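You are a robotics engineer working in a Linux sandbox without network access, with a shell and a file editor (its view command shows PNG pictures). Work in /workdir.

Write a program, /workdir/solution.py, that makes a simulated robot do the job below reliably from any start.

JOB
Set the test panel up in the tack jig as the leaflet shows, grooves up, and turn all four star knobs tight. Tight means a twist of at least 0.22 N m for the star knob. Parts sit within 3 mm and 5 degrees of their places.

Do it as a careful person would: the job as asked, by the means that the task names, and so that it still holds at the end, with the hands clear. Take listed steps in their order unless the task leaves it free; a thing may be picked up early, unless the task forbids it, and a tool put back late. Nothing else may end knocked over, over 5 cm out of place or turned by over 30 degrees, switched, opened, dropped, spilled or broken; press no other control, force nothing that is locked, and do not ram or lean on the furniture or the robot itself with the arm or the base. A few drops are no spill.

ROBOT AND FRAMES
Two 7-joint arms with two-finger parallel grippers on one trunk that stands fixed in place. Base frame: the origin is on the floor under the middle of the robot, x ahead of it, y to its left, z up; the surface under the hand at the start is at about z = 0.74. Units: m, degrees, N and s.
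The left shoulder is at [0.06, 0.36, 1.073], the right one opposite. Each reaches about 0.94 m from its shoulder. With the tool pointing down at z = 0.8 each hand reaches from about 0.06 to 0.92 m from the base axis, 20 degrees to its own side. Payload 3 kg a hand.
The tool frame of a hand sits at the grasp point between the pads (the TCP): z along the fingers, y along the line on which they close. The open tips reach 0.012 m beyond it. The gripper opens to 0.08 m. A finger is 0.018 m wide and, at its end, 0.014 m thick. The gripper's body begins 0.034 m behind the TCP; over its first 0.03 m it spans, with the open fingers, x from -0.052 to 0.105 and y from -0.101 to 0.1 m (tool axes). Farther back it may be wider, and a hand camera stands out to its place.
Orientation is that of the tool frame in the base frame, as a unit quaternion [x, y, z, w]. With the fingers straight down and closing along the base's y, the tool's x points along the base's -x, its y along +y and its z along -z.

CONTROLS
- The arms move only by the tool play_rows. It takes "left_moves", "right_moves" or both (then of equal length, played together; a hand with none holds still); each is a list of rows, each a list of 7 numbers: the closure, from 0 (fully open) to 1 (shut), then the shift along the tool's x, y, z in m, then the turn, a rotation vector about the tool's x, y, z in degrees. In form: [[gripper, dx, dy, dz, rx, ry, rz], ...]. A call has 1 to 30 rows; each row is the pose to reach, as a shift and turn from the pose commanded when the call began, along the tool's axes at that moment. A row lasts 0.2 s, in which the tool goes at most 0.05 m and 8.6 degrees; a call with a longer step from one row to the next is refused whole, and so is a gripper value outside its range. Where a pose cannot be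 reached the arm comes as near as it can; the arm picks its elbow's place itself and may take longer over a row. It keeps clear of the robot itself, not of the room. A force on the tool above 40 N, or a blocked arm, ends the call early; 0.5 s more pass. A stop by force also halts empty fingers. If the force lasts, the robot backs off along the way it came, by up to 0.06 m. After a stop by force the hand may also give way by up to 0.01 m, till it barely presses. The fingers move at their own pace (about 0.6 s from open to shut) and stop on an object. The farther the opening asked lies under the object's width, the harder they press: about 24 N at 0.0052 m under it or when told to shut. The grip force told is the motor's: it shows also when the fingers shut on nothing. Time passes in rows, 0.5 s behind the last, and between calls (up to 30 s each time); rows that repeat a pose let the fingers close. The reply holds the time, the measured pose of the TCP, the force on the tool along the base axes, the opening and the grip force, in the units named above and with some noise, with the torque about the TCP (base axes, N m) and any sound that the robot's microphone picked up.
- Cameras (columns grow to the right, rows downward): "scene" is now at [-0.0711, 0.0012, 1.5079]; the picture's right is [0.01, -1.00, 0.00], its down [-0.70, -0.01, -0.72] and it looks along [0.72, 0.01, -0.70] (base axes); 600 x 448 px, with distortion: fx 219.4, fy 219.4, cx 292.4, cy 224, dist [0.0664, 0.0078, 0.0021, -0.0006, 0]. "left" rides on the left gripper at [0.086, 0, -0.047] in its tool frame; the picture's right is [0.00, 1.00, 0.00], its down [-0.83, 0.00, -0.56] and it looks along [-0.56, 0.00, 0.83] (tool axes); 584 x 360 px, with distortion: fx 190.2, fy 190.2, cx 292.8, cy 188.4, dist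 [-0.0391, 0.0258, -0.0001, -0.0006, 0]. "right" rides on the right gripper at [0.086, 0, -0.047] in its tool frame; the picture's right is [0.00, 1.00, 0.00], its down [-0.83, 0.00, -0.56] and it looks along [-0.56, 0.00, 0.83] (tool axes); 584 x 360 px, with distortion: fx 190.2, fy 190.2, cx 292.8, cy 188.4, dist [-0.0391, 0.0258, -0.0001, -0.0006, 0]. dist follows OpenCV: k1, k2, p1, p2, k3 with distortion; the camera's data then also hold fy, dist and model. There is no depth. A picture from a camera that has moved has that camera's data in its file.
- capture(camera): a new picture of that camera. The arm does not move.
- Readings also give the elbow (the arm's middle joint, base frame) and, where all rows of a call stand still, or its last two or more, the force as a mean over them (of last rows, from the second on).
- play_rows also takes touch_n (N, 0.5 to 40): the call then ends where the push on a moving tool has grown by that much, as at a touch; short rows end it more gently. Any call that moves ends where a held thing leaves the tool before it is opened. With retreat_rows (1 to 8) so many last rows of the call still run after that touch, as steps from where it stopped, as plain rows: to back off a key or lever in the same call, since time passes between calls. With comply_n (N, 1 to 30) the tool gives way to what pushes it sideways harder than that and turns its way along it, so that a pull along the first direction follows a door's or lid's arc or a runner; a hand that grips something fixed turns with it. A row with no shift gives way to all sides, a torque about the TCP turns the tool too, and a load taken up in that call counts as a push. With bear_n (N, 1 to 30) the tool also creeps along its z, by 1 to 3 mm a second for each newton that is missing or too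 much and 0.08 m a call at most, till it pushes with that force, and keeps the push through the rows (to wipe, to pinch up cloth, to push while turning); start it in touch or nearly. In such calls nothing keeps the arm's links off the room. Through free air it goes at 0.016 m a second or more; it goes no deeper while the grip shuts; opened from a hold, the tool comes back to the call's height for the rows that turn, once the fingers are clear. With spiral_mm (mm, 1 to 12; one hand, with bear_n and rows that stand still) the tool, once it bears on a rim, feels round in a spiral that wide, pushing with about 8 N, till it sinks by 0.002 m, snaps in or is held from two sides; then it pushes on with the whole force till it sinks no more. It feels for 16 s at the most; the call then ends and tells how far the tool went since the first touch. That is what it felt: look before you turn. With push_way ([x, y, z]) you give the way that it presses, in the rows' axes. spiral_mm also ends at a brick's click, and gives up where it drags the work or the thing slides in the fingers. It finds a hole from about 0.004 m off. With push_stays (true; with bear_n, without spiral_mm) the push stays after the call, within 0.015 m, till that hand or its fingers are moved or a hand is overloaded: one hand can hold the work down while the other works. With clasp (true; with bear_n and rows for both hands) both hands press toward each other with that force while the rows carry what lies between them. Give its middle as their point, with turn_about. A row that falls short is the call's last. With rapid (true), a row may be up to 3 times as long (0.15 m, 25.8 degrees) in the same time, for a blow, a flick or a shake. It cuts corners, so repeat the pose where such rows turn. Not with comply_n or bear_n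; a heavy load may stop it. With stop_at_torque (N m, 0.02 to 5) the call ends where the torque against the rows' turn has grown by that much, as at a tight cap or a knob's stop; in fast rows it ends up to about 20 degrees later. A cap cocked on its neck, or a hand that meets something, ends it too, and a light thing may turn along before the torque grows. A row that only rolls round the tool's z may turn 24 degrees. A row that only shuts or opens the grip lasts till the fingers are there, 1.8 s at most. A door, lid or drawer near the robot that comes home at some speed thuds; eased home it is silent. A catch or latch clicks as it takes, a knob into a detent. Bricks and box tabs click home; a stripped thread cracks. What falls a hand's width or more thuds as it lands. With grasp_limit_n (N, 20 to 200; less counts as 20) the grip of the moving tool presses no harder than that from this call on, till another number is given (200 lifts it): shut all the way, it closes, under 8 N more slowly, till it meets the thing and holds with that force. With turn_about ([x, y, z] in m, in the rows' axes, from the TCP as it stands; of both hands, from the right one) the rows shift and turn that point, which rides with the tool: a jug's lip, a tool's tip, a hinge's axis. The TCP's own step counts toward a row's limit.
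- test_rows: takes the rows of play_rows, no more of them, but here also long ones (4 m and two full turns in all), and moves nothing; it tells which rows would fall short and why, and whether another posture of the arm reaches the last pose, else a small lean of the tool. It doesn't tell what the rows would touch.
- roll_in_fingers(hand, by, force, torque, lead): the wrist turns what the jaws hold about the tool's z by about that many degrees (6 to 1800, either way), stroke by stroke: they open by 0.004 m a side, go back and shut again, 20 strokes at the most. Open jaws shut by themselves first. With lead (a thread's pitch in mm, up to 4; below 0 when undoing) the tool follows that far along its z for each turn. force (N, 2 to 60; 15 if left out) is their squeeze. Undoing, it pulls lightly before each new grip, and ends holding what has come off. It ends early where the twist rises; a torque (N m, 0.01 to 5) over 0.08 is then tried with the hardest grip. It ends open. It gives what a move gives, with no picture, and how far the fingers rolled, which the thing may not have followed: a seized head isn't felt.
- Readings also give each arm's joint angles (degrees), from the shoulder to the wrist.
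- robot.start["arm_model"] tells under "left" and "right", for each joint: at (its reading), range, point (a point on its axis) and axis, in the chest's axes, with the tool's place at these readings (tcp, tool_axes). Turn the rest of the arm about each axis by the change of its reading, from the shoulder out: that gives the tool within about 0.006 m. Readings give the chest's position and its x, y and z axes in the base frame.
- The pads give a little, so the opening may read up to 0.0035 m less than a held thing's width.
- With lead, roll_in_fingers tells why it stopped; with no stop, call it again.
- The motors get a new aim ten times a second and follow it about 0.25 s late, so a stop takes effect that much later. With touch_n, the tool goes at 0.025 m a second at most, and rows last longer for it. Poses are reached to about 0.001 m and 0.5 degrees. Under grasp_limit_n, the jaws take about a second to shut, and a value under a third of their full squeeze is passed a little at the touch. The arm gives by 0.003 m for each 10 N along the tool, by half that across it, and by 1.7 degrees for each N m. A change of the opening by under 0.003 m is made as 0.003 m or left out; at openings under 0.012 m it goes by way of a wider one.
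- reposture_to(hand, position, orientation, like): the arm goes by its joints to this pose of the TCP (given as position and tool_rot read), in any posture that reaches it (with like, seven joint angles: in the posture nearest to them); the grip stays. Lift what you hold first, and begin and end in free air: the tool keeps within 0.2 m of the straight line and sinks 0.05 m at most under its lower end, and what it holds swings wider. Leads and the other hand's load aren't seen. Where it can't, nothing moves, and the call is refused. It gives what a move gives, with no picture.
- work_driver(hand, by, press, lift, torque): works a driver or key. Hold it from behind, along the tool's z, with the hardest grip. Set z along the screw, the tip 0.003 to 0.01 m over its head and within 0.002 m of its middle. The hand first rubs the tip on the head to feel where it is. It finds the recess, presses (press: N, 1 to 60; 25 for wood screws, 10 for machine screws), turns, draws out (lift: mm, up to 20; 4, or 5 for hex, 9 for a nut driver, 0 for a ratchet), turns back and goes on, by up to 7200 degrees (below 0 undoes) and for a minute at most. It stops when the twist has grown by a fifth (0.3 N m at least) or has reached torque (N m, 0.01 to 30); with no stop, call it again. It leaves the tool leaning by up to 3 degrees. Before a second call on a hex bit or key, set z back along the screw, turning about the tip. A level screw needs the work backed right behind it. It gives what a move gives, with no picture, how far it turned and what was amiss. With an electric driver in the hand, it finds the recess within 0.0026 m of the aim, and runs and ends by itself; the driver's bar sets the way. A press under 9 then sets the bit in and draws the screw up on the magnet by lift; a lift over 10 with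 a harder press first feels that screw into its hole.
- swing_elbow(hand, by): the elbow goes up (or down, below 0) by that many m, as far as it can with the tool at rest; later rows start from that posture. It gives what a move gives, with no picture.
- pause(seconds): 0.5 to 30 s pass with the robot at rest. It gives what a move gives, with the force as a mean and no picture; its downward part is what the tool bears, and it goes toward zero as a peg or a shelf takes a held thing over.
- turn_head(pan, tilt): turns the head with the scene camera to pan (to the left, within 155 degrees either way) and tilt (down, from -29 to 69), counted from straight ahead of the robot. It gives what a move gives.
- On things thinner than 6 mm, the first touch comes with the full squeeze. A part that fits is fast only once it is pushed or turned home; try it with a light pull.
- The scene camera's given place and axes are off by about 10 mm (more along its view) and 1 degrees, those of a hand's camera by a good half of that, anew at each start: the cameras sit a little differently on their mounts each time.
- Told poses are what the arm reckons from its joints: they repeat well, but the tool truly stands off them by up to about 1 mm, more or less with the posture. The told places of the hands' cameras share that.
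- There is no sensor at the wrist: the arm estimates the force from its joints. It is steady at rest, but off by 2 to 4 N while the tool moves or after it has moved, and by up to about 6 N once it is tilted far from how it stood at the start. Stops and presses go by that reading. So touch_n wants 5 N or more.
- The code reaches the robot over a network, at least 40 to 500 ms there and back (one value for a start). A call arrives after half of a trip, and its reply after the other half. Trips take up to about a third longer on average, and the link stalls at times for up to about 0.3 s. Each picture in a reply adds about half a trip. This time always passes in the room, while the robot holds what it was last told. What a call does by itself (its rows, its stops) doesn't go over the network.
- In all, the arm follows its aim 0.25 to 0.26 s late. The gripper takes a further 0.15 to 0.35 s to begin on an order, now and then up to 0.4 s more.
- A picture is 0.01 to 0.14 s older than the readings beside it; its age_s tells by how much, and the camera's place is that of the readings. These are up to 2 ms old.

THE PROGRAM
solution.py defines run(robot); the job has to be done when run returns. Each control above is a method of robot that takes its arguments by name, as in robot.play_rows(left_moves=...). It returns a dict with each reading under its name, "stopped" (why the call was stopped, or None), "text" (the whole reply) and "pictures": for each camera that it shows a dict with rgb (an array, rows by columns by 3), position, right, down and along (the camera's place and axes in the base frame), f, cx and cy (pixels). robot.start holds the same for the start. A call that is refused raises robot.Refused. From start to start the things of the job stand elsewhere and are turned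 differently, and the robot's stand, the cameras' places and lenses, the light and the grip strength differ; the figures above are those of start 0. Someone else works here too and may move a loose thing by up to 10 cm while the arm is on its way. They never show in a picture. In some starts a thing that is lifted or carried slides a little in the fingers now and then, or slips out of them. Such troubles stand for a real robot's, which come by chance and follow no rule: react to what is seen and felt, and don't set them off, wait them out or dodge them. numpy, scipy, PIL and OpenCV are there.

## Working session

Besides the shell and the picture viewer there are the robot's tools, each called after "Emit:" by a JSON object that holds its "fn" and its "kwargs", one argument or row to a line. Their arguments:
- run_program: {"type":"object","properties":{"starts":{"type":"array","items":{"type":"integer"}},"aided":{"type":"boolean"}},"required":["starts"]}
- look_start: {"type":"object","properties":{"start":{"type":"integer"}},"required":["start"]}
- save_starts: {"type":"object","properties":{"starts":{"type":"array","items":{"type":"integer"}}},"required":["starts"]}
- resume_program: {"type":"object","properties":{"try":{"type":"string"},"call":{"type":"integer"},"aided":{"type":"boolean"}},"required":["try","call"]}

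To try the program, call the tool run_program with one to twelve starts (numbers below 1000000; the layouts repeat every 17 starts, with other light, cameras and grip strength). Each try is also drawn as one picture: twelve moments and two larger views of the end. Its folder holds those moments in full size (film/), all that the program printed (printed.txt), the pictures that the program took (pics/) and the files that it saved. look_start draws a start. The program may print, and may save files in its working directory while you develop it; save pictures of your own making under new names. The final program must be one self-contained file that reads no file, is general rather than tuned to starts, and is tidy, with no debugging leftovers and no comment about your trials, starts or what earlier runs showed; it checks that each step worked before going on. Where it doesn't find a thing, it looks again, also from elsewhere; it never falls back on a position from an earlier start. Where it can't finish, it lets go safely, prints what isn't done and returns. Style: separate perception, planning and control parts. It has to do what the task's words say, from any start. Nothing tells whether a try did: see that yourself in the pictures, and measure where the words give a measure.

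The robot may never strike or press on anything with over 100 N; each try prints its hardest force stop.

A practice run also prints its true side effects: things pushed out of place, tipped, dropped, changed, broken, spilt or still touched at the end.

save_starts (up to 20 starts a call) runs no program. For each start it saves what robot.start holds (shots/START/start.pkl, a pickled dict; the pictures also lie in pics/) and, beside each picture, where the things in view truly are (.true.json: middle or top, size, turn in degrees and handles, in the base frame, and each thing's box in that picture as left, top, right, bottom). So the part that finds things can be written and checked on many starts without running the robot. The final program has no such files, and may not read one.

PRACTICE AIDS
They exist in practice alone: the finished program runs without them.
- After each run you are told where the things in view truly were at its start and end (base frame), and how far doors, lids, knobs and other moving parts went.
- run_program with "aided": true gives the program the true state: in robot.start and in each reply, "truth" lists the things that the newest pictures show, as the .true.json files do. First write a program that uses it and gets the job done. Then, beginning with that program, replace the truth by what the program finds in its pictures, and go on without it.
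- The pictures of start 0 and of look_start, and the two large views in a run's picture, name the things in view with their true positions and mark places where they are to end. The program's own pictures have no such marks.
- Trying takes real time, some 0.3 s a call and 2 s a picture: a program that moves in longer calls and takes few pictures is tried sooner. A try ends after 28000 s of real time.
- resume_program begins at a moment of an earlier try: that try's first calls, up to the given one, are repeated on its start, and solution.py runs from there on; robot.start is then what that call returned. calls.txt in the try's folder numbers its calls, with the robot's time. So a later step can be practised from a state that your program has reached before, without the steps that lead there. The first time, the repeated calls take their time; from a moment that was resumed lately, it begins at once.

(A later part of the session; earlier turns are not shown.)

```bash
cd /workdir/dev; cat src/65_scout.py src/45_search.py
```

```text
# ======================================================================
# Control: looking for things
# ======================================================================

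PARTS = {BACKING: 2, TAB: 4, MIDDLE: 1, SILL: 2, PIN: 4, CLAMP: 2, KNOB: 4, RACK: 1}


class Scout:
    """Moves the hands' cameras about and keeps the bench up to date with what they show."""

    def __init__(self, crew):
        self.crew = crew
        self.bench = None
        self.jig_for = {}

    def get_bearings(self):
        """Find the jig, fit each hand's camera to it, and find the parts. `jig_for` is the jig as each arm reckons it."""
        views, rough = [], None
        for x, y, height, lean in ((0.62, 0.27, 0.28, -15), (0.70, 0.20, 0.24, -5), (0.60, 0.36, 0.32, -20)):
            for arm in self.crew.arms.values():
                arm.move(hand_pose((x, arm.reach.sign * y, NOMINAL_TABLE_Z + height), 0, lean), rest=2)
                views.append(arm.look() if arm.camera else arm.first_look(NOMINAL_TABLE_Z))
            rough = find_jig(views, NOMINAL_TABLE_Z)
            if rough:
                break
        else:
            raise Setback("the jig wasn't found")
        for side in self.crew.arms:
            arm = self.crew.use(side)
            self.jig_for[side] = self.measure_jig(arm, rough)
            stands = ((0.78, 0.36, -90, -5), (0.80, 0.30, 0, 0), (0.64, 0.30, 0, -15))
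            views += self.crew.pictures_from(arm, [hand_pose((x, arm.reach.sign * y, rough.p[2] + 0.17), arm.reach.sign * yaw, lean)
                                                   for x, y, yaw, lean in stands])
        jig = self.jig_for["left"].toward(self.jig_for["right"], 0.5)
        top = TopView(views, (0.45, -0.62), (1.05, 0.62))
        reaches = {side: arm.reach for side, arm in self.crew.arms.items()}
        bench = self.bench = self.crew.bench = Bench(reaches, jig, top.table_outline(jig.p[2] - PLATE_THICKNESS))
        bench.loose = find_parts(top, bench.table_z, PARTS, [bench.jig])
        for kind, count in PARTS.items():
            found = [thing for thing in bench.loose if thing.kind is kind]
            bench.missing += [Thing(kind, found[0].pose if found else jig) for _ in range(count - len(found))]

    def measure_jig(self, arm, rough):
        """Pictures of the jig from several sides, and from more if those don't agree."""
        s, views = arm.reach.sign, []
        for stands in ((((-0.03, 0, 0.13), 0, 0), ((-0.07, 0, 0.125), 0, 20), ((-0.02, s * 0.03, 0.135), -90, 0), ((-0.04, s * 0.05, 0.14), -180, 0)),
                       (((-0.04, 0, 0.16), -135, 0), ((-0.04, s * 0.02, 0.16), -45, 5), ((-0.03, s * 0.03, 0.15), 45, 0))):
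            views += self.crew.pictures_from(arm, [hand_pose(rough.p + offset, s * yaw, lean) for offset, yaw, lean in stands])
            arm.camera.error = np.zeros(6)
            jig = calibrate(views, rough) if len(views) > 2 else None
            if jig:
                return jig
        raise Setback(f"the {arm.side} camera's pictures of the jig don't agree")

    def look_round(self, point, side=None):
        """Pictures of a place from several sides, beginning at the side that the hand is nearest to."""
        arm = self.crew.use(side or self.bench.nearest_side(point))
        arm.intend_opening(MAX_OPENING)
        poses = self.bench.viewpoints(arm.side, point)
        if poses and arm.reach.turning(arm.aim, poses[0]) > arm.reach.turning(arm.aim, poses[-1]):
            poses.reverse()
        return self.crew.pictures_from(arm, poses)

    def sight(self, arm, thing, tool):
        """Look at a loose part from just above before it is touched; it is a setback if it or a neighbour has moved."""
        bench, view = self.bench, self.crew.picture_from(arm, tool)
        gone = [other for other in bench.loose if not other.sure and is_gone(other, view, bench.bodies(other))]
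        if thing.is_upright:
            seen = refit(thing.kind, thing.pose, [view], bench.bodies(thing))
            note(' sight', round(seen.score, 2), D(thing.pose.inv() @ seen.pose), truth_near(thing.kind, seen.pose))
            pose = Pose(seen.pose.p, thing.pose.R) if thing.kind is PIN else seen.pose
            if seen.score > 0.3 and thing.distance_to(pose) < 0.005:
                thing.pose, gone = pose, [other for other in gone if other is not thing]
            elif not thing.sure:
                gone.append(thing)
        for other in gone:
            bench.doubt(other)
        if gone:
            raise Setback(f"the {gone[-1].kind.name} isn't where it was")

    def sits_right(self, slot, views):
        """Whether these pictures, all from one hand, show the slot's part in its place."""
        thing = self.bench.fitted[slot]
        side = next(side for side, arm in self.crew.arms.items() if arm.camera is views[0].camera)
        expected = self.jig_for[side] @ self.bench.jig.pose.inv() @ thing.pose
        others = self.bench.bodies(thing)
        seen = best_fit((KNOB,), expected, views, others) if slot.kind is KNOB else fit_upright(slot.kind, expected, views, others, False)
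        off = expected.inv() @ seen.pose
        note(' sits', slot, len(views), round(seen.score, 2), D(off), truth_near(slot.kind, Pose.flat(.755, .05, .76) @ slot.place))
        return seen.score > 0.4 and np.linalg.norm(off.p) < 0.0027 and (slot.kind in (PIN, KNOB) or abs(off.yaw) < 5)

    def confirm(self, arm, slot):
        """See that a part that has just been let go sits in its slot."""
        if not self.sits_right(slot, [arm.look()]):
            views = self.look_round(self.bench.jig.pose(slot.place.p), arm.side)
            if not (views and self.sits_right(slot, views)):
                raise Setback(f"{slot} doesn't sit right")

    def review(self, views):
        """Bring all that these pictures show well up to date; what isn't where it was is booked as missing."""
        bench = self.bench
        for slot, thing in list(bench.fitted.items()):
            if not thing.sure and is_in_sight(thing, views, bench.bodies(thing)) and not self.sits_right(slot, views):
                bench.doubt(thing)
        for thing in list(bench.loose):
            others = bench.bodies(thing)
            if sum(is_gone(thing, view, others) for view in views) >= 2:
                bench.doubt(thing)
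            elif thing.is_upright and not thing.sure and is_in_sight(thing, views, others):
                seen = refit(thing.kind, thing.pose, views, others)
                note('  review', thing.kind.name, round(seen.score, 2), D(thing.pose.inv() @ seen.pose))
                if seen.score > 0.3:
                    thing.pose = seen.pose
                else:
                    bench.doubt(thing)

    def search(self):
        """Look for the missing things where they last were, then all over the table; those not found are given up."""
        bench, visited = self.bench, []
        while bench.missing:
            places = [thing.centre for thing in bench.missing]
            places += sorted(bench.search_places(), key=lambda place: np.linalg.norm(place - places[0]))
            place = next((place for place in places if all(np.linalg.norm((place - other)[:2]) > 0.05 for other in visited)), None)
            if place is None:
                print("Not found:", ", ".join(thing.kind.name for thing in bench.missing))
                bench.missing = []
                return
            visited.append(place)
            views = self.look_round(place)
            self.review(views) if views else None
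            for lost in sorted(bench.missing, key=lambda thing: -thing.kind.model.radius) if views else ():
                found = self.pick_out(lost, views, place)
                if found:
                    bench.forget(lost)
                    bench.enter(found)

    def pick_out(self, lost, views, place):
        """The missing thing if it lies about this place, checked from close by; else None."""
        bench = self.bench
        hints = [bench.jig.pose @ slot.place for slot in bench.open_slots() if slot.kind is lost.kind]
        hints = [pose for pose in (lost.pose, *hints) if np.linalg.norm(pose.p - place) < 0.2]
        area = bench.area(place, 0.2)
        if not len(area):
            return None
        found = identify(lost.kind, views, bench.things(), bench.table_z, area, hints)
        note(' search', lost.kind.name, M(place), 'at', M(found.centre), round(found.pose.tilt), round(found.score, 2), truth_near(found.kind, found.pose))
        if found.score > 0.05 and (found.score < 0.2 or np.linalg.norm((found.centre - place)[:2]) > 0.05):
            views, area, first = self.look_round(found.centre), bench.area(found.centre, 0.04), found
            if not (views and len(area)):
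                return None
            self.review(views)
            found = identify(lost.kind, views, bench.things(), bench.table_z, area, [first.pose, *hints])
            found.score += 0.04 * (found.distance_to(first.pose) < 0.004)
            note('  closer', M(found.centre), round(found.pose.tilt), round(found.score, 2), truth_near(found.kind, found.pose))
        found.sure = True
        return found if found.score > 0.14 else None
# ======================================================================
# Perception: a part that may lie any way
# ======================================================================

DIRECTIONS = 8


def edge_maps(view):
    """For each of some directions across an edge: per pixel, from 0 to 1, whether such an edge runs through it."""
    image = 20 * np.sqrt(view.smooth + 20)
    gx, gy = (cv2.Sobel(image, cv2.CV_32F, *order) / 8 for order in ((1, 0), (0, 1)))
    strengths, crests = [], []
    for angle in np.arange(DIRECTIONS) * np.pi / DIRECTIONS:
        cos, sin = float(np.cos(angle)), float(np.sin(angle))
        x, y = np.meshgrid(np.arange(-3, 4), np.arange(-3, 4))
        along = np.exp(-((x * cos + y * sin) / 0.6) ** 2 - ((y * cos - x * sin) / 2.2) ** 2)
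        change = cv2.filter2D(gx * cos + gy * sin, -1, along / along.sum())
        grey = change.mean(2)
        strength = np.sqrt(grey ** 2 + 4 * ((change - grey[..., None]) ** 2).mean(2))
        beside = [cv2.warpAffine(strength, np.array([[1, 0, k * cos], [0, 1, k * sin]]), grey.shape[::-1]) for k in (1, -1, 3, -3)]
        crests.append(np.where(strength >= np.maximum(*beside[:2]), strength - np.minimum(*beside[2:]), 0))
        strengths.append(strength)
    strengths = np.array(strengths)
    return (ramp(np.array(crests), 1.2, 6.0) * ramp(strengths / (strengths.max(0) + 1e-6), 0.7, 0.9)).astype(np.float32)


def widened(image, width):
    """Each value also counts nearby, fading out at about twice this many pixels."""
    result = grown = image
    for step in range(1, int(2 * width) + 1):
        grown = cv2.dilate(grown, cv2.getStructuringElement(cv2.MORPH_CROSS if step % 2 else cv2.MORPH_RECT, (3, 3)))
        result = np.maximum(result, grown * np.float32(np.exp(-0.5 * (step / width) ** 2)))
    return result


class Evidence:
    """What one picture shows of a kind of part, beyond the known things."""

    def __init__(self, view, kind, known, table_z):
        self.view, self.kind, self.eye = view, kind, view.pose
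        h, w = view.rgb.shape[:2]
        pixels = np.stack(np.meshgrid(np.arange(0, w, 2), np.arange(0, h, 2)), -1) + 0.5
        ways = unit(view.lens.rays(pixels)) @ self.eye.R.T
        ranges = [(table_z - self.eye.p[2]) / np.minimum(ways[:, 2], -1e-3)]
        ranges += [thing.kind.model.ranges(thing.pose, self.eye.p, ways) for thing in known]
        alike = np.array([False] + [TINTS[thing.kind.colour] == TINTS[kind.colour] for thing in known])[np.argmin(ranges, axis=0)]
        alike = cv2.resize(cv2.dilate(alike.reshape(pixels.shape[:2]).astype(np.float32), np.ones((3, 3))), (w, h))
        depth = cv2.resize(np.min(ranges, axis=0).reshape(pixels.shape[:2]).astype(np.float32), (w, h))
        self.depth = np.where(view.clear > 0.5, depth + 0.004, 0)
        self.fill = np.array([np.minimum(view.colours[kind.colour] - 0.5, 0.5 - 0.5 * alike), 2 * view.colours["brass"] - 0.7])
        self.explained = np.zeros((DIRECTIONS, h, w), np.float32)
        for thing in known:
            model = thing.kind.model
            _, spot, _ = self.trace(model.points[model.sharp][None], model.tangents[model.sharp][None], thing.pose.R[None], thing.pose.p[None])
            for shift in (-1, 0, 1):
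                self.explained[(spot[0] + shift) % DIRECTIONS, spot[1], spot[2]] = 1
        self.explained = np.array([cv2.dilate(layer, cv2.getStructuringElement(cv2.MORPH_ELLIPSE, (7, 7))) for layer in self.explained])
        self.edges = edge_maps(view) * (1 - self.explained) * view.clear
        self.merits = {}

    def merit(self, width):
        """Per direction and pixel: what an edge of the part earns there, if it may be this many pixels off."""
        if width not in self.merits:
            near = np.array([widened(layer, width) for layer in self.edges])
            chance = np.array([cv2.GaussianBlur(layer, (0, 0), 4 + 2 * width) for layer in near])
            self.merits[width] = near - 0.7 * chance - 0.2 * (1 - self.explained)
        return self.merits[width]

    def sees(self, points):
        """Which points, given in the camera's axes, are in plain sight, and their rows and columns."""
        u, v = np.moveaxis(np.rint(self.view.lens.project(points)).astype(np.int32), -1, 0)
        h, w = self.depth.shape
        u, v = np.clip(u, 0, w - 1), np.clip(v, 0, h - 1)
        seen = (points[..., 2] > 0.03) & ((points * points).sum(-1) < self.depth[v, u] ** 2)
        return seen, v[seen], u[seen]

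    def trace(self, points, tangents, R, p):
        """For edge points at many poses: whose each visible one is, its direction and pixel, and its pixels per metre."""
        turns = (self.eye.R.T @ R).transpose(0, 2, 1)
        points, tangents = points @ turns + ((p - self.eye.p) @ self.eye.R)[:, None], tangents @ turns
        seen, rows, columns = self.sees(points)
        points, tangents = points[seen], tangents[seen]
        along = (tangents[:, :2] - points[:, :2] * (tangents[:, 2:] / points[:, 2:])) / points[:, 2:]
        direction = np.rint(np.arctan2(along[:, 0], -along[:, 1]) * DIRECTIONS / np.pi).astype(int) % DIRECTIONS
        return np.nonzero(seen)[0], (direction, rows, columns), np.minimum(np.hypot(*along.T), 7) * self.view.lens.f[0]

    def support(self, R, p, width, count):
        """For many poses: the pixels of edge that speak for the part there, less those against, and the most there could be."""
        model = self.kind.model
        samples, lengths = model.aspects
        aspect = (np.einsum("nij,ni->nj", R, self.eye.p - p - R @ self.kind.middle) @ BEARINGS.T).argmax(1)
        index = samples[aspect, :count]
        owner, spot, size = self.trace(model.points[index], model.tangents[index], R, p)
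        size *= lengths[aspect][owner] / count
        merit, most = np.bincount(owner, self.merit(width)[spot] * size, len(p)), np.bincount(owner, size, len(p))
        pick = np.linspace(0, len(model.skin[0]) - 1, count).astype(int)
        points, normals = (values[pick] for values in model.skin)
        on_top = R[:, 2] @ normals.T > (0.5 if self.kind.colour == "metal" else -0.5)
        owner, index = np.nonzero(on_top & model.skin_aspects[aspect][:, pick])
        seen, rows, columns = self.sees((np.einsum("nij,nj->ni", R[owner], points[index]) + p[owner] - self.eye.p) @ self.eye.R)
        on_hub = (points[index[seen], 2] < 0.0119) & (self.kind is KNOB)
        fill = np.bincount(owner[seen], self.fill[on_hub.astype(int), rows, columns], len(p)) / (np.bincount(owner[seen], minlength=len(p)) + 1)
        return merit + 0.3 * fill * most, most

    def novelty(self, points):
        """How much that isn't explained shows about each point, and whether it is in sight."""
        edges = cv2.GaussianBlur(self.edges.max(0), (0, 0), 8)
        image = ramp(edges, 0.0, 0.12) + cv2.GaussianBlur(2 * np.maximum(self.fill[0], 0), (0, 0), 3)
        seen, rows, columns = self.sees((points - self.eye.p) @ self.eye.R)
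        values = np.zeros(len(points))
        values[seen] = image[rows, columns]
        return values, seen


TINTS = {"metal": "grey", "dark": "grey", "black": "grey", "blue": "blue", "copper": "copper", "yellow": "yellow"}


class Terrain:
    """The height of the table and the known things on it."""

    CELL = 0.002

    def __init__(self, things, table_z):
        self.heights = np.full((750, 1000), table_z, np.float32)
        for thing in things:
            points = thing.pose(thing.kind.model.cloud)
            np.maximum.at(self.heights, self.cell(points), points[:, 2])
        self.heights = cv2.erode(cv2.dilate(self.heights, np.ones((3, 3))), np.ones((4, 4)))

    def cell(self, points):
        return (np.clip(points[..., 0] / self.CELL, 0, 749).astype(int), np.clip((points[..., 1] + 1) / self.CELL, 0, 999).astype(int))

    def settle(self, kind, R, middles):
        """The positions at which the part touches down when it is let down in these orientations at these places."""
        cloud = kind.model.cloud
        cloud = np.vstack([cloud[:: len(cloud) // 150 + 1], kind.model.corners[:: len(kind.model.corners) // 50 + 1]])
        p = middles - R @ kind.middle
        points = cloud @ R.transpose(0, 2, 1) + p[:, None]
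        return p + UP * (self.heights[self.cell(points)] - points[..., 2]).max(1)[:, None]


def total_support(evidences, R, p, width, count):
    merit = np.zeros(len(p))
    for start in range(0, len(p), 4000):
        part = slice(start, start + 4000)
        merit[part] = sum(evidence.support(R[part], p[part], width, count)[0] for evidence in evidences)
    return merit


def best_apart(kind, R, p, merit, count, size):
    """The indices of the best poses, with just one of those that nearly fill the same space."""
    axes = R[:, :, 1 if kind.is_long else 2] * kind.model.radius
    keys = np.floor(np.column_stack([p + R @ kind.middle, axes]) / size).astype(int)
    order = np.argsort(-merit)[:count * 30]
    return order[np.sort(np.unique(keys[order], axis=0, return_index=True)[1])][:count]


def rough_poses(kind, evidences, terrain, area):
    """Scatter the part over the places where the pictures show something new, and breed the poses that fit best."""
    rng = np.random.default_rng(0)
    spots = np.column_stack([area, terrain.heights[terrain.cell(area)]])
    interest = np.zeros(len(spots))
    for height in (0.012, 0.025, 0.04) if kind.is_long else (0.012, 0.025):
        values, seen = np.sum([evidence.novelty(spots + UP * height) for evidence in evidences], axis=0)
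        interest = np.maximum(interest, values / (seen + 0.7))
    chances = interest ** 5 + 1e-9
    count = 40000
    middles = spots[rng.choice(len(spots), count, p=chances / chances.sum())] + rng.normal(0, 0.003, (count, 3))
    rests = np.array([rest.R for rest in kind.rests])[rng.integers(len(kind.rests), size=count)]
    tilts = rng.normal(0, (0.15 if kind.is_long else 0.35, 0.35, 0), (count, 3)) * (rng.random((count, 1)) < 0.4)
    R = (Rotation.from_rotvec(UP * rng.uniform(0, 2 * np.pi, (count, 1))) * Rotation.from_rotvec(tilts)).as_matrix() @ rests
    p = np.vstack([terrain.settle(kind, R[i:i + 4000], middles[i:i + 4000]) for i in range(0, count, 4000)])
    merit = total_support(evidences, R, p, 4, 32)
    for width, points, keep, size in ((4, 48, 300, 0.006), (4, 48, 200, 0.004), (2.5, 64, 120, 0.003), (2.5, 64, 80, 0.002),
                                      (1.5, 96, 50, 0.0015), (1.5, 96, 30, 0.001), (1.5, 160, 20, 0.0007)):
        best = np.repeat(best_apart(kind, R, p, merit, keep, 3 * size + 0.006), 6000 // keep // (points // 48))
        R, p = jiggled(kind, R[best], p[best], size * np.append(False, best[1:] == best[:-1]), terrain, rng)
        merit = total_support(evidences, R, p, width, points)
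    return [Pose(p[i], R[i]) for i in best_apart(kind, R, p, merit, 4, 0.015)]


def jiggled(kind, R, p, sizes, terrain, rng):
    """The poses shifted and turned at random, so that the part's ends move by about these sizes, and set down again."""
    extent = np.ptp(kind.model.corners, axis=0) / 2
    sizes = sizes[:, None] * (rng.random((len(p), 6)) < 0.5) * rng.normal(size=(len(p), 6))
    middles = p + R @ kind.middle + np.einsum("nij,nj->ni", R, sizes[:, :3] * (1, 3 if kind.is_long else 1, 1))
    R = R @ Rotation.from_rotvec(sizes[:, 3:] / np.sqrt(extent @ extent - extent ** 2)).as_matrix()
    return R, terrain.settle(kind, R, middles)


def fit_freely(kind, pose, views, others, reaches=(4, 3, 2, 2)):
    """Shift and turn a part in every way till its edges meet those in the pictures."""
    x, middle = np.zeros(6), Pose(kind.middle)

    def moved(v):
        return pose @ middle @ Pose.twist(v) @ middle.inv()

    for reach in reaches:
        sets = [EdgeSet(view, kind.model, moved(x), others).search(reach) for view in views]
        x, _ = robust_fit(lambda v: np.concatenate([e.misfit(moved(v)) for e in sets]),
                          np.concatenate([e.weight for e in sets]), x, [0.004] * 3 + [0.1] * 3, max(reach / 4, 0.5), 2)
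    return moved(x)


def squared_up(kind, pose, terrain):
    """The pose put right if the part nearly lies flat on something, in one of its rests."""
    centre, corners = pose(kind.middle), pose(kind.model.corners)
    levels = np.unique(terrain.heights[terrain.cell(pose(kind.model.cloud))])
    options = [(0.0045, pose)]
    for rest, symmetry in itertools.product(kind.rests, kind.symmetries):
        up = pose.R @ (rest @ symmetry).R[2]
        if up[2] > 0.97:
            level = pose.turned(np.cross(up, UP), np.degrees(np.arccos(min(up[2], 1))), centre)
            gaps = levels - level(kind.model.corners)[:, 2].min()
            level = level.raised(gaps[np.abs(gaps).argmin()])
            options.append((np.linalg.norm(level(kind.model.corners) - corners, axis=1).max(), level))
    return min(options, key=lambda option: option[0])[1]


def groove_contrast(pose, views, others):
    """How much more than a plain face a backing bar at this pose shows lengthwise streaks where its groove would be."""
    grid = np.stack(np.meshgrid(np.arange(-5, 5.1, 0.5), np.arange(-65, 66, 5), [15]), -1)[:, :, 0]
    points, contrasts = pose(grid * MM), []
    for view in views:
        to_eye = view.pose.p - points[:, 10]
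        seen = view.shows(points.reshape(-1, 3), others).reshape(grid.shape[:2]).all(1)
        seen &= (unit(to_eye) @ pose.R[:, 2] > 0.3) & (np.linalg.norm(to_eye, axis=1) < 0.25)
        if seen.sum() > 5:
            red = np.log(view.sample(view.project(points[seen]))[..., 0] + 4)
            contrasts.append(np.abs(np.median(red[:, 4:] + red[:, :-4] - 2 * red[:, 2:-2], axis=0)).max() - 0.035)
    return max(contrasts, default=0.0)


def right_way_up(kind, pose, views, others):
    """A bar's outline is the same upside down: a clamp bar then counts as upright, and a backing bar is told by its groove."""
    both = pose, pose.turned(pose.R[:, 1], 180, pose(kind.middle))
    if kind is BACKING:
        return max(both, key=lambda pose: groove_contrast(pose, views, others) + 0.003 * pose.R[2, 2])
    return min(both, key=lambda pose: pose.tilt) if kind is CLAMP else pose


def find_lying(kind, views, known, table_z, area, hints=()):
    """The likeliest pose of a part over these spots, however it lies; the hints are poses that it may well be at."""
    evidences = [Evidence(view, kind, known, table_z) for view in views]
    terrain, middle = Terrain(known, table_z), Pose(kind.middle)
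    others = [thing.body for thing in known]
    poses = rough_poses(kind, evidences, terrain, area)
    for axis, angle in (((0, 1, 0), 90), ((0, 1, 0), 180), ((0, 1, 0), 270), ((1, 0, 0), 180), (UP, 90), (UP, 180)):
        poses.append(poses[0] @ middle @ Pose(R=turn(axis, angle)) @ middle.inv())
    poses = [fit_freely(kind, pose, views, others) for pose in (*poses, *hints)]
    R, p = np.array([pose.R for pose in poses]), np.array([pose.p for pose in poses])
    merit, most = np.sum([evidence.support(R, p, 1.0, 160) for evidence in evidences], axis=0)
    best = merit.argmax()
    found = Thing(kind, right_way_up(kind, poses[best], views, others), merit[best] / (most[best] + 100))
    found.pose = next((hint for hint in hints if found.distance_to(hint) < 0.003), None) or squared_up(kind, found.pose, terrain)
    return found


def identify(kind, views, known, table_z, area, hints):
    """The likeliest part of this kind over these spots; it scores higher if the search for upright parts finds the same."""
    top = TopView(views, area.min(0) - kind.half.max(), area.max(0) + kind.half.max())
    standing = find_parts(top, table_z, {kind: 1}, known)
    if kind is PIN:
        standing = [pin for pin in standing if any(other.kind is RACK and overlap(other, pin) for other in known)]
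    found = find_lying(kind, views, known, table_z, area, [thing.pose for thing in standing] + hints)
    found.score += 0.08 * any(found.distance_to(thing.pose) < 0.003 for thing in standing)
    return found
```

```bash
cd /workdir/dev; cat src/60_arm.py src/47_held.py; cat t_r1.py; cat x_dev.py x_stress.py
```

```text
# ======================================================================
# Control: the arms
# ======================================================================

NOMINAL_TABLE_Z = 0.74


class Setback(Exception):
    """A step didn't work out and has to be planned anew."""


class Arm:
    """Plays tool paths, given as poses in the base frame, and keeps the latest readings."""

    def __init__(self, robot, side):
        self.robot, self.side, self.reach = robot, side, Reach(robot.start, side)
        self.camera = None
        self.load, self.held = None, None
        self.read(robot.start)
        self.aim = self.pose
        self.closure = 1 - min(self.opening / MAX_OPENING, 1.0)
        self.easy_posture = robot.start[side + "_joint angles"]

    def read(self, reply):
        """Take in a reply. `load` is the part in the hand, and `held` is its pose in the tool's frame."""
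        self.pose = reading_pose(reply, self.side)
        self.force = np.array(reply[self.side + "_force"], float)
        self.torque = np.array(reply[self.side + "_torque"], float)
        self.opening = float(reply[self.side + "_opening"])
        self.is_wound_up = np.abs(reply[self.side + "_joint angles"][:3]).max() > 75
        self.stopped = reply.get("stopped") or ""
        if self.load:
            self.load.pose = self.pose @ self.held
            if self.opening < 0.006 or "left the tool" in self.stopped:
                name, self.load, self.aim = self.load.kind.name, None, self.pose
                raise Setback(f"the {name} slipped out of the fingers")

    def call(self, control, **arguments):
        try:
            reply = getattr(self.robot, control)(**arguments)
        except self.robot.Refused as refusal:
            raise Setback(f"the {self.side} arm refused a move: {refusal}") from None
        self.read(reply)
        return reply

    def first_look(self, table_z):
        """A picture at rest, which also tells where the camera is said to sit and what the table top looks like."""
        picture = self.robot.capture(camera=self.side)["pictures"][self.side]
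        self.camera = HandCamera(self.pose.inv() @ camera_pose(picture))
        view = View(picture, self.camera, self.opening)
        spots = np.stack(np.meshgrid(np.arange(0.58, 0.92, 0.01), np.arange(-0.5, 0.5, 0.01), [table_z]), -1).reshape(-1, 3)
        self.camera.table_tone = np.median(view.sample(view.project(spots[view.shows(spots)]), view.tone), axis=0)
        return view

    def look(self):
        picture = self.robot.capture(camera=self.side)["pictures"][self.side]
        return View(picture, self.camera, self.opening)

    def play(self, poses, free=True, **options):
        """Go through the poses, one to a row; tells whether all rows ran. Not free, the tool may be touching something."""
        poses = list(poses)
        while poses:
            count = 1
            while count < min(len(poses), 30) and self.aim.angle_to(poses[count]) < 150:
                count += 1
            steps = [self.aim.inv() @ pose for pose in poses[:count]]
            rows = [[self.closure, *step.p.tolist(), *Rotation.from_matrix(step.R).as_rotvec(degrees=True).tolist()]
                    for step in steps]
            self.call("play_rows", **{self.side + "_moves": rows}, **options)
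            self.aim, poses = poses[count - 1], poses[count:]
            astray = np.linalg.norm(self.aim.p - self.pose.p) > (0.005 if free and not poses else 0.012)
            if self.stopped or astray or self.aim.angle_to(self.pose) > 4:
                self.aim = self.pose
                return False
            if free:
                self.aim = self.aim.toward(self.pose, 0.3)
        return True

    def move(self, *goals, step=0.04, rest=1, **options):
        """Go to each goal in turn along straight lines, and rest at the last."""
        poses, start = [], self.aim
        for goal in goals:
            poses += self.reach.between(start, goal, step)
            start = goal
        return self.play(poses + [start] * rest, **options)

    def rise(self, by, rest=0):
        self.move(self.reach.drawn_in(self.aim.raised(by), self.reach.LEAST_SPARE - 0.002), step=0.02, rest=rest)

    def lower(self, tool, force=7, beyond=0.004):
        """Go down to the tool pose, or a little beyond, till something is touched; gives how far above it that was."""
        self.move(tool.raised(-beyond), step=0.003, rest=0, touch_n=force, free=False)
        return self.pose.p[2] - tool.p[2]

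    def press(self, poses, force, **options):
        """Go through the poses while bearing down with this force."""
        self.play(poses, free=False, bear_n=force, push_way=(-UP @ self.aim.R).tolist(), **options)
        self.aim = self.pose

    def intend_opening(self, opening):
        """Have the fingers go to this opening during the next move."""
        self.closure = float(np.clip(1 - opening / MAX_OPENING, 0, 1))

    def set_opening(self, opening):
        self.intend_opening(opening)
        self.play([self.aim] * 2)

    def let_go(self, opening):
        self.load, self.aim = None, self.pose
        self.set_opening(opening)
        self.rise(0.06, rest=2)

    def roll(self, degrees, **options):
        """Turn what is between the fingers stroke by stroke; gives the degrees rolled, and ends with the fingers open."""
        reply = self.call("roll_in_fingers", hand=self.side, by=min(degrees, 1800), force=15, **options)
        self.aim = self.pose
        self.intend_opening(self.opening)
        return abs(reply.get("fingers rolled") or 0.0)

    def unwind(self, pose):
        """Go to a pose in free air by the joints, into a posture like the one at the start."""
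        self.call("reposture_to", hand=self.side, position=pose.p.tolist(),
                  orientation=Rotation.from_matrix(pose.R).as_quat().tolist(), like=list(self.easy_posture))
        self.aim = self.pose


class Crew:
    """The two arms over the bench: one works while the other waits aside."""

    def __init__(self, robot):
        self.arms = {side: Arm(robot, side) for side in ("left", "right")}
        self.busy = set(self.arms)
        self.bench = None

    def use(self, side):
        """The arm on this side, with the other one out of its way."""
        for other in self.busy - {side}:
            self.park(self.arms[other])
        self.busy.add(side)
        return self.arms[side]

    @staticmethod
    def waiting_pose(arm):
        return hand_pose((0.64, arm.reach.sign * 0.54, NOMINAL_TABLE_Z + 0.19))

    def park(self, arm):
        arm.intend_opening(MAX_OPENING)
        self.travel(arm, self.waiting_pose(arm))
        if arm.is_wound_up:
            arm.unwind(self.waiting_pose(arm).raised(0.04))
        self.busy.discard(arm.side)

    def travel(self, arm, goal):
        """Up, over whatever lies in the way, and down to the goal. A load is carried low and gently."""
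        for attempt in range(2 if arm.load else 3):
            if attempt == 2:
                arm.rise(max(NOMINAL_TABLE_Z + 0.27 - arm.pose.p[2], 0.01), rest=2)
                arm.unwind(self.waiting_pose(arm).raised(0.04))
            if arm.move(*self.way(arm, goal, 0.02 * (attempt > 0)), goal, step=0.025 if arm.load else 0.04, rest=2):
                return
            note('  SHORT', arm.stopped, M(goal.p - arm.pose.p), round(goal.angle_to(arm.pose)))
        arm.reach.failed.append(goal)
        raise Setback(f"the {arm.side} arm didn't get where it was to go")

    def way(self, arm, goal, extra):
        """Waypoints that keep the hand and its load clear of all that is known, and well clear while something is missing."""
        if not self.bench:
            return []
        bench, body = self.bench, gripper_model(round(arm.opening, 2)).cloud[::3]
        if not arm.load:
            return bench.obstacles().route(arm.reach, arm.aim, goal, body, extra + (0.055 if bench.missing else 0.02))
        body = np.vstack([body[body[:, 2] > -0.11], arm.held(arm.load.kind.model.cloud[::2])])
        return bench.obstacles(arm.load).route(arm.reach, arm.aim, goal, body, extra + 0.012, bench.detours(arm.aim.p, goal.p), bench.peril)

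    def picture_from(self, arm, pose):
        self.travel(arm, pose)
        return arm.look()

    def pictures_from(self, arm, poses):
        """Pictures from those of the poses that the arm gets to."""
        views = []
        for pose in poses:
            with suppress(Setback):
                views.append(self.picture_from(arm, pose))
        return views
# ======================================================================
# Perception: a part between the pads (its pose is in the tool's frame)
# ======================================================================

LEAST_SLIDE = 0.002


def slide_ways(view):
    """In the tool's frame: the way down along the pads, the way across them and the level way along them."""
    down = unit((-UP @ view.tool.R) * (1, 0, 1))
    return np.array([down, (0, 1, 0), np.cross(down, (0, 1, 0))])


def side_edges(model, facing_upper, facing_lower):
    return top_edges(model, facing_upper, facing_lower) & (np.abs(model.tangents[:, 1]) >= 0.9)


def end_edges(model, facing_upper, facing_lower):
    return top_edges(model, facing_upper, facing_lower) & (np.abs(model.tangents[:, 1]) < 0.9)


def held_edges(kind, pose, view, others, reach):
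    """The edges found along the sides and at the end of a long part's top; copper's end shows best by its colour."""
    sides, end = (EdgeSet(view, kind.model, pose, others, choose) for choose in (side_edges, end_edges))
    return sides.search(reach, floor=2.0), end.search_colour(reach, kind.colour) if kind is BACKING else end.search(reach, floor=2.0)


def end_shows(thing, view, others):
    """Whether the end of a long part is where it should be, as far as the picture takes it in."""
    _, end = held_edges(thing.kind, thing.pose, view, others, 7)
    return len(end.index) < 4 or end.weight.mean() > 0.65


def fit_held(kind, held, view, others, slide, along, swing):
    """Slide and swing a long part from this guess till its edges meet those in the picture: (merit, pose, slide)."""
    ways, start, x = slide_ways(view), np.array([slide * MM, 0, along * MM, np.radians(swing), 0]), np.zeros(5)

    def moved(v):
        v = v + start
        return Pose(v[:3] @ ways, Rotation.from_rotvec(v[3] * ways[1] + v[4] * ways[0]).as_matrix()) @ held

    spread = (0.0015 if slide else 0.0005, 0.0008, 0.003, 0.05 if swing else 0.003, 0.008)
    for reach in (6, 4, 3, 2):
        sets = held_edges(kind, view.tool @ moved(x), view, others, reach)
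        x, _ = robust_fit(lambda v: np.concatenate([e.misfit(view.tool @ moved(v)) for e in sets]),
                          0.3 * np.concatenate([e.weight for e in sets]), x, spread, max(reach / 4, 0.5), 2)
    sides, end = (e.weight @ np.exp(-0.5 * (e.offset / 0.8) ** 2) / (len(e.index) + 1)
                  for e in held_edges(kind, view.tool @ moved(x), view, others, 2.5))
    merit = 0.7 * sides + 0.3 * end - 0.06 * (slide != 0) - 0.08 * (swing != 0) - 0.015 * abs(x[2] / MM + along)
    return merit, moved(x), x[0] + start[0]


def find_held(kind, held, view, known, table_z):
    """The pose of a part that may have slid down between the pads; a slide smaller than one picture can tell is left out."""
    ways = slide_ways(view)
    if kind.is_long and (view.tool @ held).tilt < 20:
        starts = [(0, along, 0) for along in (0, -2, 2)] + [(slide, 0, 0) for slide in (3, 6, 9, 12)]
        starts += [(slide, 0, swing) for slide in (0, 4) for swing in (-6, 6)]
        others = [thing.body for thing in known]
        merit, seen, slide = max((fit_held(kind, held, view, others, *start) for start in starts), key=lambda fit: fit[0])
        note('  slide', M(slide), round(merit, 2))
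    else:
        moves = MM * np.array(list(itertools.product(np.arange(-2, 14, 0.5), (-0.8, -0.4, 0, 0.4, 0.8), [0])))
        R = np.tile(view.tool.R @ held.R, (len(moves), 1, 1))
        merit, most = Evidence(view, kind, known, table_z).support(R, view.tool(held.p + moves @ ways), 1.5, 96)
        slide = moves[(merit / (most.mean() + 1) - 5 * np.minimum(np.abs(moves).sum(1), 0.008)).argmax(), 0]
        note('  slide', M(slide))
        seen = held.shifted(ways[0] * slide)
    return seen.shifted(-ways[0] * slide * (slide < LEAST_SLIDE))
# routes with load, dry run; draws them
from t_p7 import *
class A: pass
B=bench(sys.argv[1],40); C=Crew.__new__(Crew); C.bench=B
im=np.full((560,1100,3),255,np.uint8)
def px(p): return (int(550-p[1]*1000),int(1040-p[0]*1000))
for t in B.things():
    for q in t.pose(t.kind.model.cloud)[::2]: im[px(q)[1],px(q)[0]]=(150,150,150) if q[2]<0.8 else 0
cv2.polylines(im,[np.array([px(p) for p in B.outline.reshape(-1,2)])],True,(0,0,0))
while B.open_slots():
    slot=B.open_slots()[0]; m=B.next_move(slot)
    if isinstance(m,Transfer):
        a=A(); a.reach=B.reaches[m.side]; a.opening=m.grip.width; a.load=m.thing; a.held=m.grip.tool.inv(); a.aim=m.take.tool.raised(0.02)
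        if m.slot:
            early=(B.jig.pose.inv()@m.leave.part).p[2]-slot.place.p[2]; goal=m.leave.tool.raised(slot.entry-early+0.008+0.04*(slot.kind is PIN))
        else: goal=m.leave.tool.raised(0.012)
        t0=time.time(); w=C.way(a,goal,0); dt=time.time()-t0
        rows=[]; s=a.aim
        for g in [*w,goal]: rows+=a.reach.between(s,g,0.025); s=g
        f=np.array([(r@a.held)(m.thing.kind.model.corners)[:,2].min()-B.table_z for r in rows])
        print(f"{str(slot)[4:]:24} {'fit' if m.slot else 'mov'} {m.side[0]} rows {len(rows)} stops {len(w)} fall mean {f.mean()*1000:.0f} max {f.max()*1000:.0f} minspare {min(a.reach.spare(r) for r in rows)*1000:.0f} {dt:.1f}s")
        for r,r2,h in zip(rows,rows[1:],f): cv2.line(im,px(r.p),px(r2.p),tuple(int(c) for c in cv2.applyColorMap(np.uint8([[min(h/0.12,1)*255]]),cv2.COLORMAP_JET)[0,0]),2)
    if isinstance(m,Drag): m.thing.pose=m.thing.pose.shifted(m.shifts[-1])
    elif m.slot: B.forget(m.thing); m.thing.pose=B.jig.pose@slot.place; B.fitted[slot]=m.thing
    else: m.thing.pose=m.leave.part
cv2.imwrite('/workdir/v/m.png',im)
# ---- development harness
import pickle,time,traceback,os
KINDS={k.name:k for k in (BACKING,TAB,MIDDLE,SILL,PIN,CLAMP,KNOB,RACK,JIG)}
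LOG=[]; VIEWS=[]; LINES=[]; CALLS=[0]; TRUTH=[None]
def plain(x):
    if isinstance(x,Pose): return ('Pose',x.p.copy(),x.R.copy())
    if isinstance(x,Kind): return ('Kind',x.name)
    if isinstance(x,Model): return ('Model',[k.name for k in KINDS.values() if k.model is x][0])
    if isinstance(x,Thing): return ('Thing',x.kind.name,plain(x.pose),x.score,x.sure)
    if isinstance(x,View): return ('View',x.number)
    if isinstance(x,(list,tuple)): return [plain(y) for y in x]
    if isinstance(x,dict): return {(k.name if hasattr(k,'name') else k):plain(v) for k,v in x.items()}
    if isinstance(x,(int,float,str,np.ndarray,np.generic,type(None))): return x
    return None
def rich(x):
    if isinstance(x,tuple):
        if x[0]=='Pose': return Pose(x[1],x[2])
        if x[0]=='Kind': return KINDS[x[1]]
        if x[0]=='Thing': return Thing(KINDS[x[1]],rich(x[2]),*x[3:])
    if isinstance(x,list): return [rich(y) for y in x]
    if isinstance(x,dict): return {k:rich(v) for k,v in x.items()}
    return x
def note(*a):
    LINES.append(f'[{CALLS[0]}] '+' '.join(str(x) for x in a)); open('notes.txt','a').write(LINES[-1]+'\n')
def M(v): return np.round(np.asarray(v)*1000,1).tolist()
def D(pose): return f"{M(pose.p)} {np.round(Rotation.from_matrix(pose.R).as_rotvec(degrees=True),1).tolist()}"
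_init=View.__init__
def _view_init(self,picture,camera=None,opening=0.08):
    _init(self,picture,camera,opening); self.number=len(VIEWS); VIEWS.append((dict(picture),camera,opening,CALLS[0]))
View.__init__=_view_init
DEPTH=[0]
def traced(f):
    def g(*a,**k):
        args=plain(a); DEPTH[0]+=1
        try: r=f(*a,**k)
        finally: DEPTH[0]-=1
        if not DEPTH[0]: LOG.append((f.__name__,CALLS[0],args,plain(k),plain(r),TRUTH[0]))
        return r
    return g
for _n in ('fit_upright','find_held','fit_jig','find_parts','calibrate','refit','identify','end_shows','best_fit'):
    if _n in globals(): globals()[_n]=traced(globals()[_n])
class Spy:
    def __init__(s,r): s.r=r; s.start=r.start; s.Refused=r.Refused
    def __getattr__(s,n):
        def call(**k):
            CALLS[0]+=1; rep=getattr(s.r,n)(**k)
            if rep.get('truth'): TRUTH[0]=rep['truth']
            if n=='test_rows': open('trace.txt','a').write(f'[{CALLS[0]}] test {rep.get("text")}\n')
            elif n!='capture':
                sd='left' if 'left_moves' in k or k.get('hand')=='left' else 'right'
                o={a:b for a,b in k.items() if 'moves' not in a}
                snd=[l for l in rep.get('text','').split('\n') if 'ound' in l or 'heard' in l]
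                open('trace.txt','a').write(f"[{CALLS[0]}] t={rep['time_s']} {n} {sd} n={len(k.get(sd+'_moves',[]))} {o} p={M(rep[sd+'_position'])} F={rep[sd+'_force']} T={rep[sd+'_torque']} open={rep[sd+'_opening']} grip={rep[sd+'_grip_force']} j={[round(x) for x in rep[sd+'_joint angles']]} stop={rep.get('stopped')} {snd}\n")
            if 'time_s' in rep: CLOCK[0]=rep['time_s']
            return rep
        return call
def truth_near(kind,pose):
    best=None
    for t in TRUTH[0] or []:
        if t['name']==kind.name:
            d=np.array(t['centre'])-pose(kind.middle)
            if best is None or np.linalg.norm(d)<np.linalg.norm(best[0]): best=(d,t)
    return f"true {M(best[0])} yaw {wrap(best[1]['yaw']+90-pose.yaw,min(kind.period,180)):.1f} tilt {best[1]['tilt']}" if best else ''
def snapshot(J):
    B=J.scout.bench; C=J.crew
    d=plain(dict(cams={s:(a.camera.told,a.camera.error,a.camera.table_tone) for s,a in C.arms.items()},jig_for=J.scout.jig_for,jig=B.jig.pose,loose=B.loose,missing=B.missing,
        fitted=[(B.slots.index(s),t) for s,t in B.fitted.items()],busy=list(C.busy),outline=B.outline,easy={s:list(a.easy_posture) for s,a in C.arms.items()},failed={s:a.reach.failed for s,a in C.arms.items()}))
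    d['start']={k:C.arms['left'].robot.start[k] for k in('chest position','arm_model')}
    SNAPS[CALLS[0]]=d; pickle.dump(SNAPS,open('snaps.pkl','wb'))
SNAPS={}; CLOCK=[0]
def restore(robot,path,call):
    d=pickle.load(open(path,'rb'))[call]; CALLS[0]=call
    robot.start={**d.pop('start'),**robot.start}
    d=rich(d); J=Job(robot); C=J.crew
    for s,a in C.arms.items():
        a.camera=HandCamera(d['cams'][s][0]); a.camera.error,a.camera.table_tone=d['cams'][s][1:]; a.easy_posture=d['easy'][s]; a.reach.failed=d['failed'][s]
    J.scout.jig_for=d['jig_for']; C.busy=set(d['busy']); B=C.bench=J.scout.bench=Bench({s:a.reach for s,a in C.arms.items()},d['jig'],d['outline']); B.loose=d['loose']; B.missing=d['missing']
    for i,t in d['fitted']: B.fitted[B.slots[i]]=t
    return J
def lean_of(T): return round(np.degrees(np.arcsin(T.R[2,0])))
def describe(J,slot,m):
    snapshot(J); t=f't={CLOCK[0]:.0f}'
    if m is None: return f'NO MOVE {slot} {t}'
    if isinstance(m,Drag): return f'DRAG {m.thing.kind.name} {M(m.thing.pose.p)} {M(m.shifts[-1])} lean {lean_of(m.press.tool)} {t}'
    if m.slot: return f'FIT {slot} {m.side} {m.cost:.1f} {M(m.grip.tool.p)} lean {lean_of(m.grip.tool)} {t}'
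    return f'MOVE {m.thing.kind.name} {m.side} {m.cost:.1f} {M(m.thing.centre)} tilt {m.take.part.tilt:.0f}>{m.leave.part.tilt:.0f} lean {lean_of(m.take.tool)}>{lean_of(m.leave.tool)} w {M(m.grip.width)} to {M(m.leave.part.p)} {t}'
def dump():
    cams={id(c):(plain(c.told),c.error,c.table_tone) for p,c,o,n in VIEWS if c}
    pickle.dump((LOG,[(p,cams.get(id(c)),o,n) for p,c,o,n in VIEWS]),open('log.pkl','wb'))
def harness(body):
    def run(robot):
        try: body(Spy(robot))
        except Exception: note(traceback.format_exc()); print(traceback.format_exc().strip().split("\n")[-1])
        dump()
    return run

_run=run
run=harness(_run)
# ---- dev only: let go of the load at random to exercise the recovery
RNG=[None]; FUSE=[None]; CHANCE=0.33
_call=Arm.call; _take=Handler.take
def take(self,arm,move):
    if RNG[0] is None: RNG[0]=np.random.default_rng(int(abs(arm.robot.start['left_position'][1])*1e4)+SEED)
    _take(self,arm,move)
    FUSE[0]=int(RNG[0].integers(2,24)) if RNG[0].random()<CHANCE*(1 if move.take.part.tilt<3 else 0.3) else None
def call(self,control,**k):
    key=self.side+'_moves'
    if control=='play_rows' and self.load and FUSE[0] is not None and len(k)==1:
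        rows=k[key]
        if FUSE[0]<len(rows):
            n=FUSE[0]; FUSE[0]=None; loose=1-(self.opening+0.007)/0.08
            rows=rows[:n]+[[loose,*r[1:]] for r in rows[n:n+2]]
            self.robot.play_rows(**{key:rows+rows[-1:]})
            rep=dict(self.robot.play_rows(**{key:[[1,0,0,0,0,0,0]]*2}))
            note('  DROP',self.load.kind.name,M(rep[self.side+'_position']),rep[self.side+'_opening'])
            self.read(rep); self.aim=self.pose; rep['stopped']='regripped'; self.stopped='regripped'; return rep
        FUSE[0]-=len(rows)
    return _call(self,control,**k)
Arm.call=call; Handler.take=take
SEED=0
def no_tighten(self,bench,handler): self.tight={s for s in bench.slots if s.kind is KNOB}
Job.tighten_knobs=no_tighten
```

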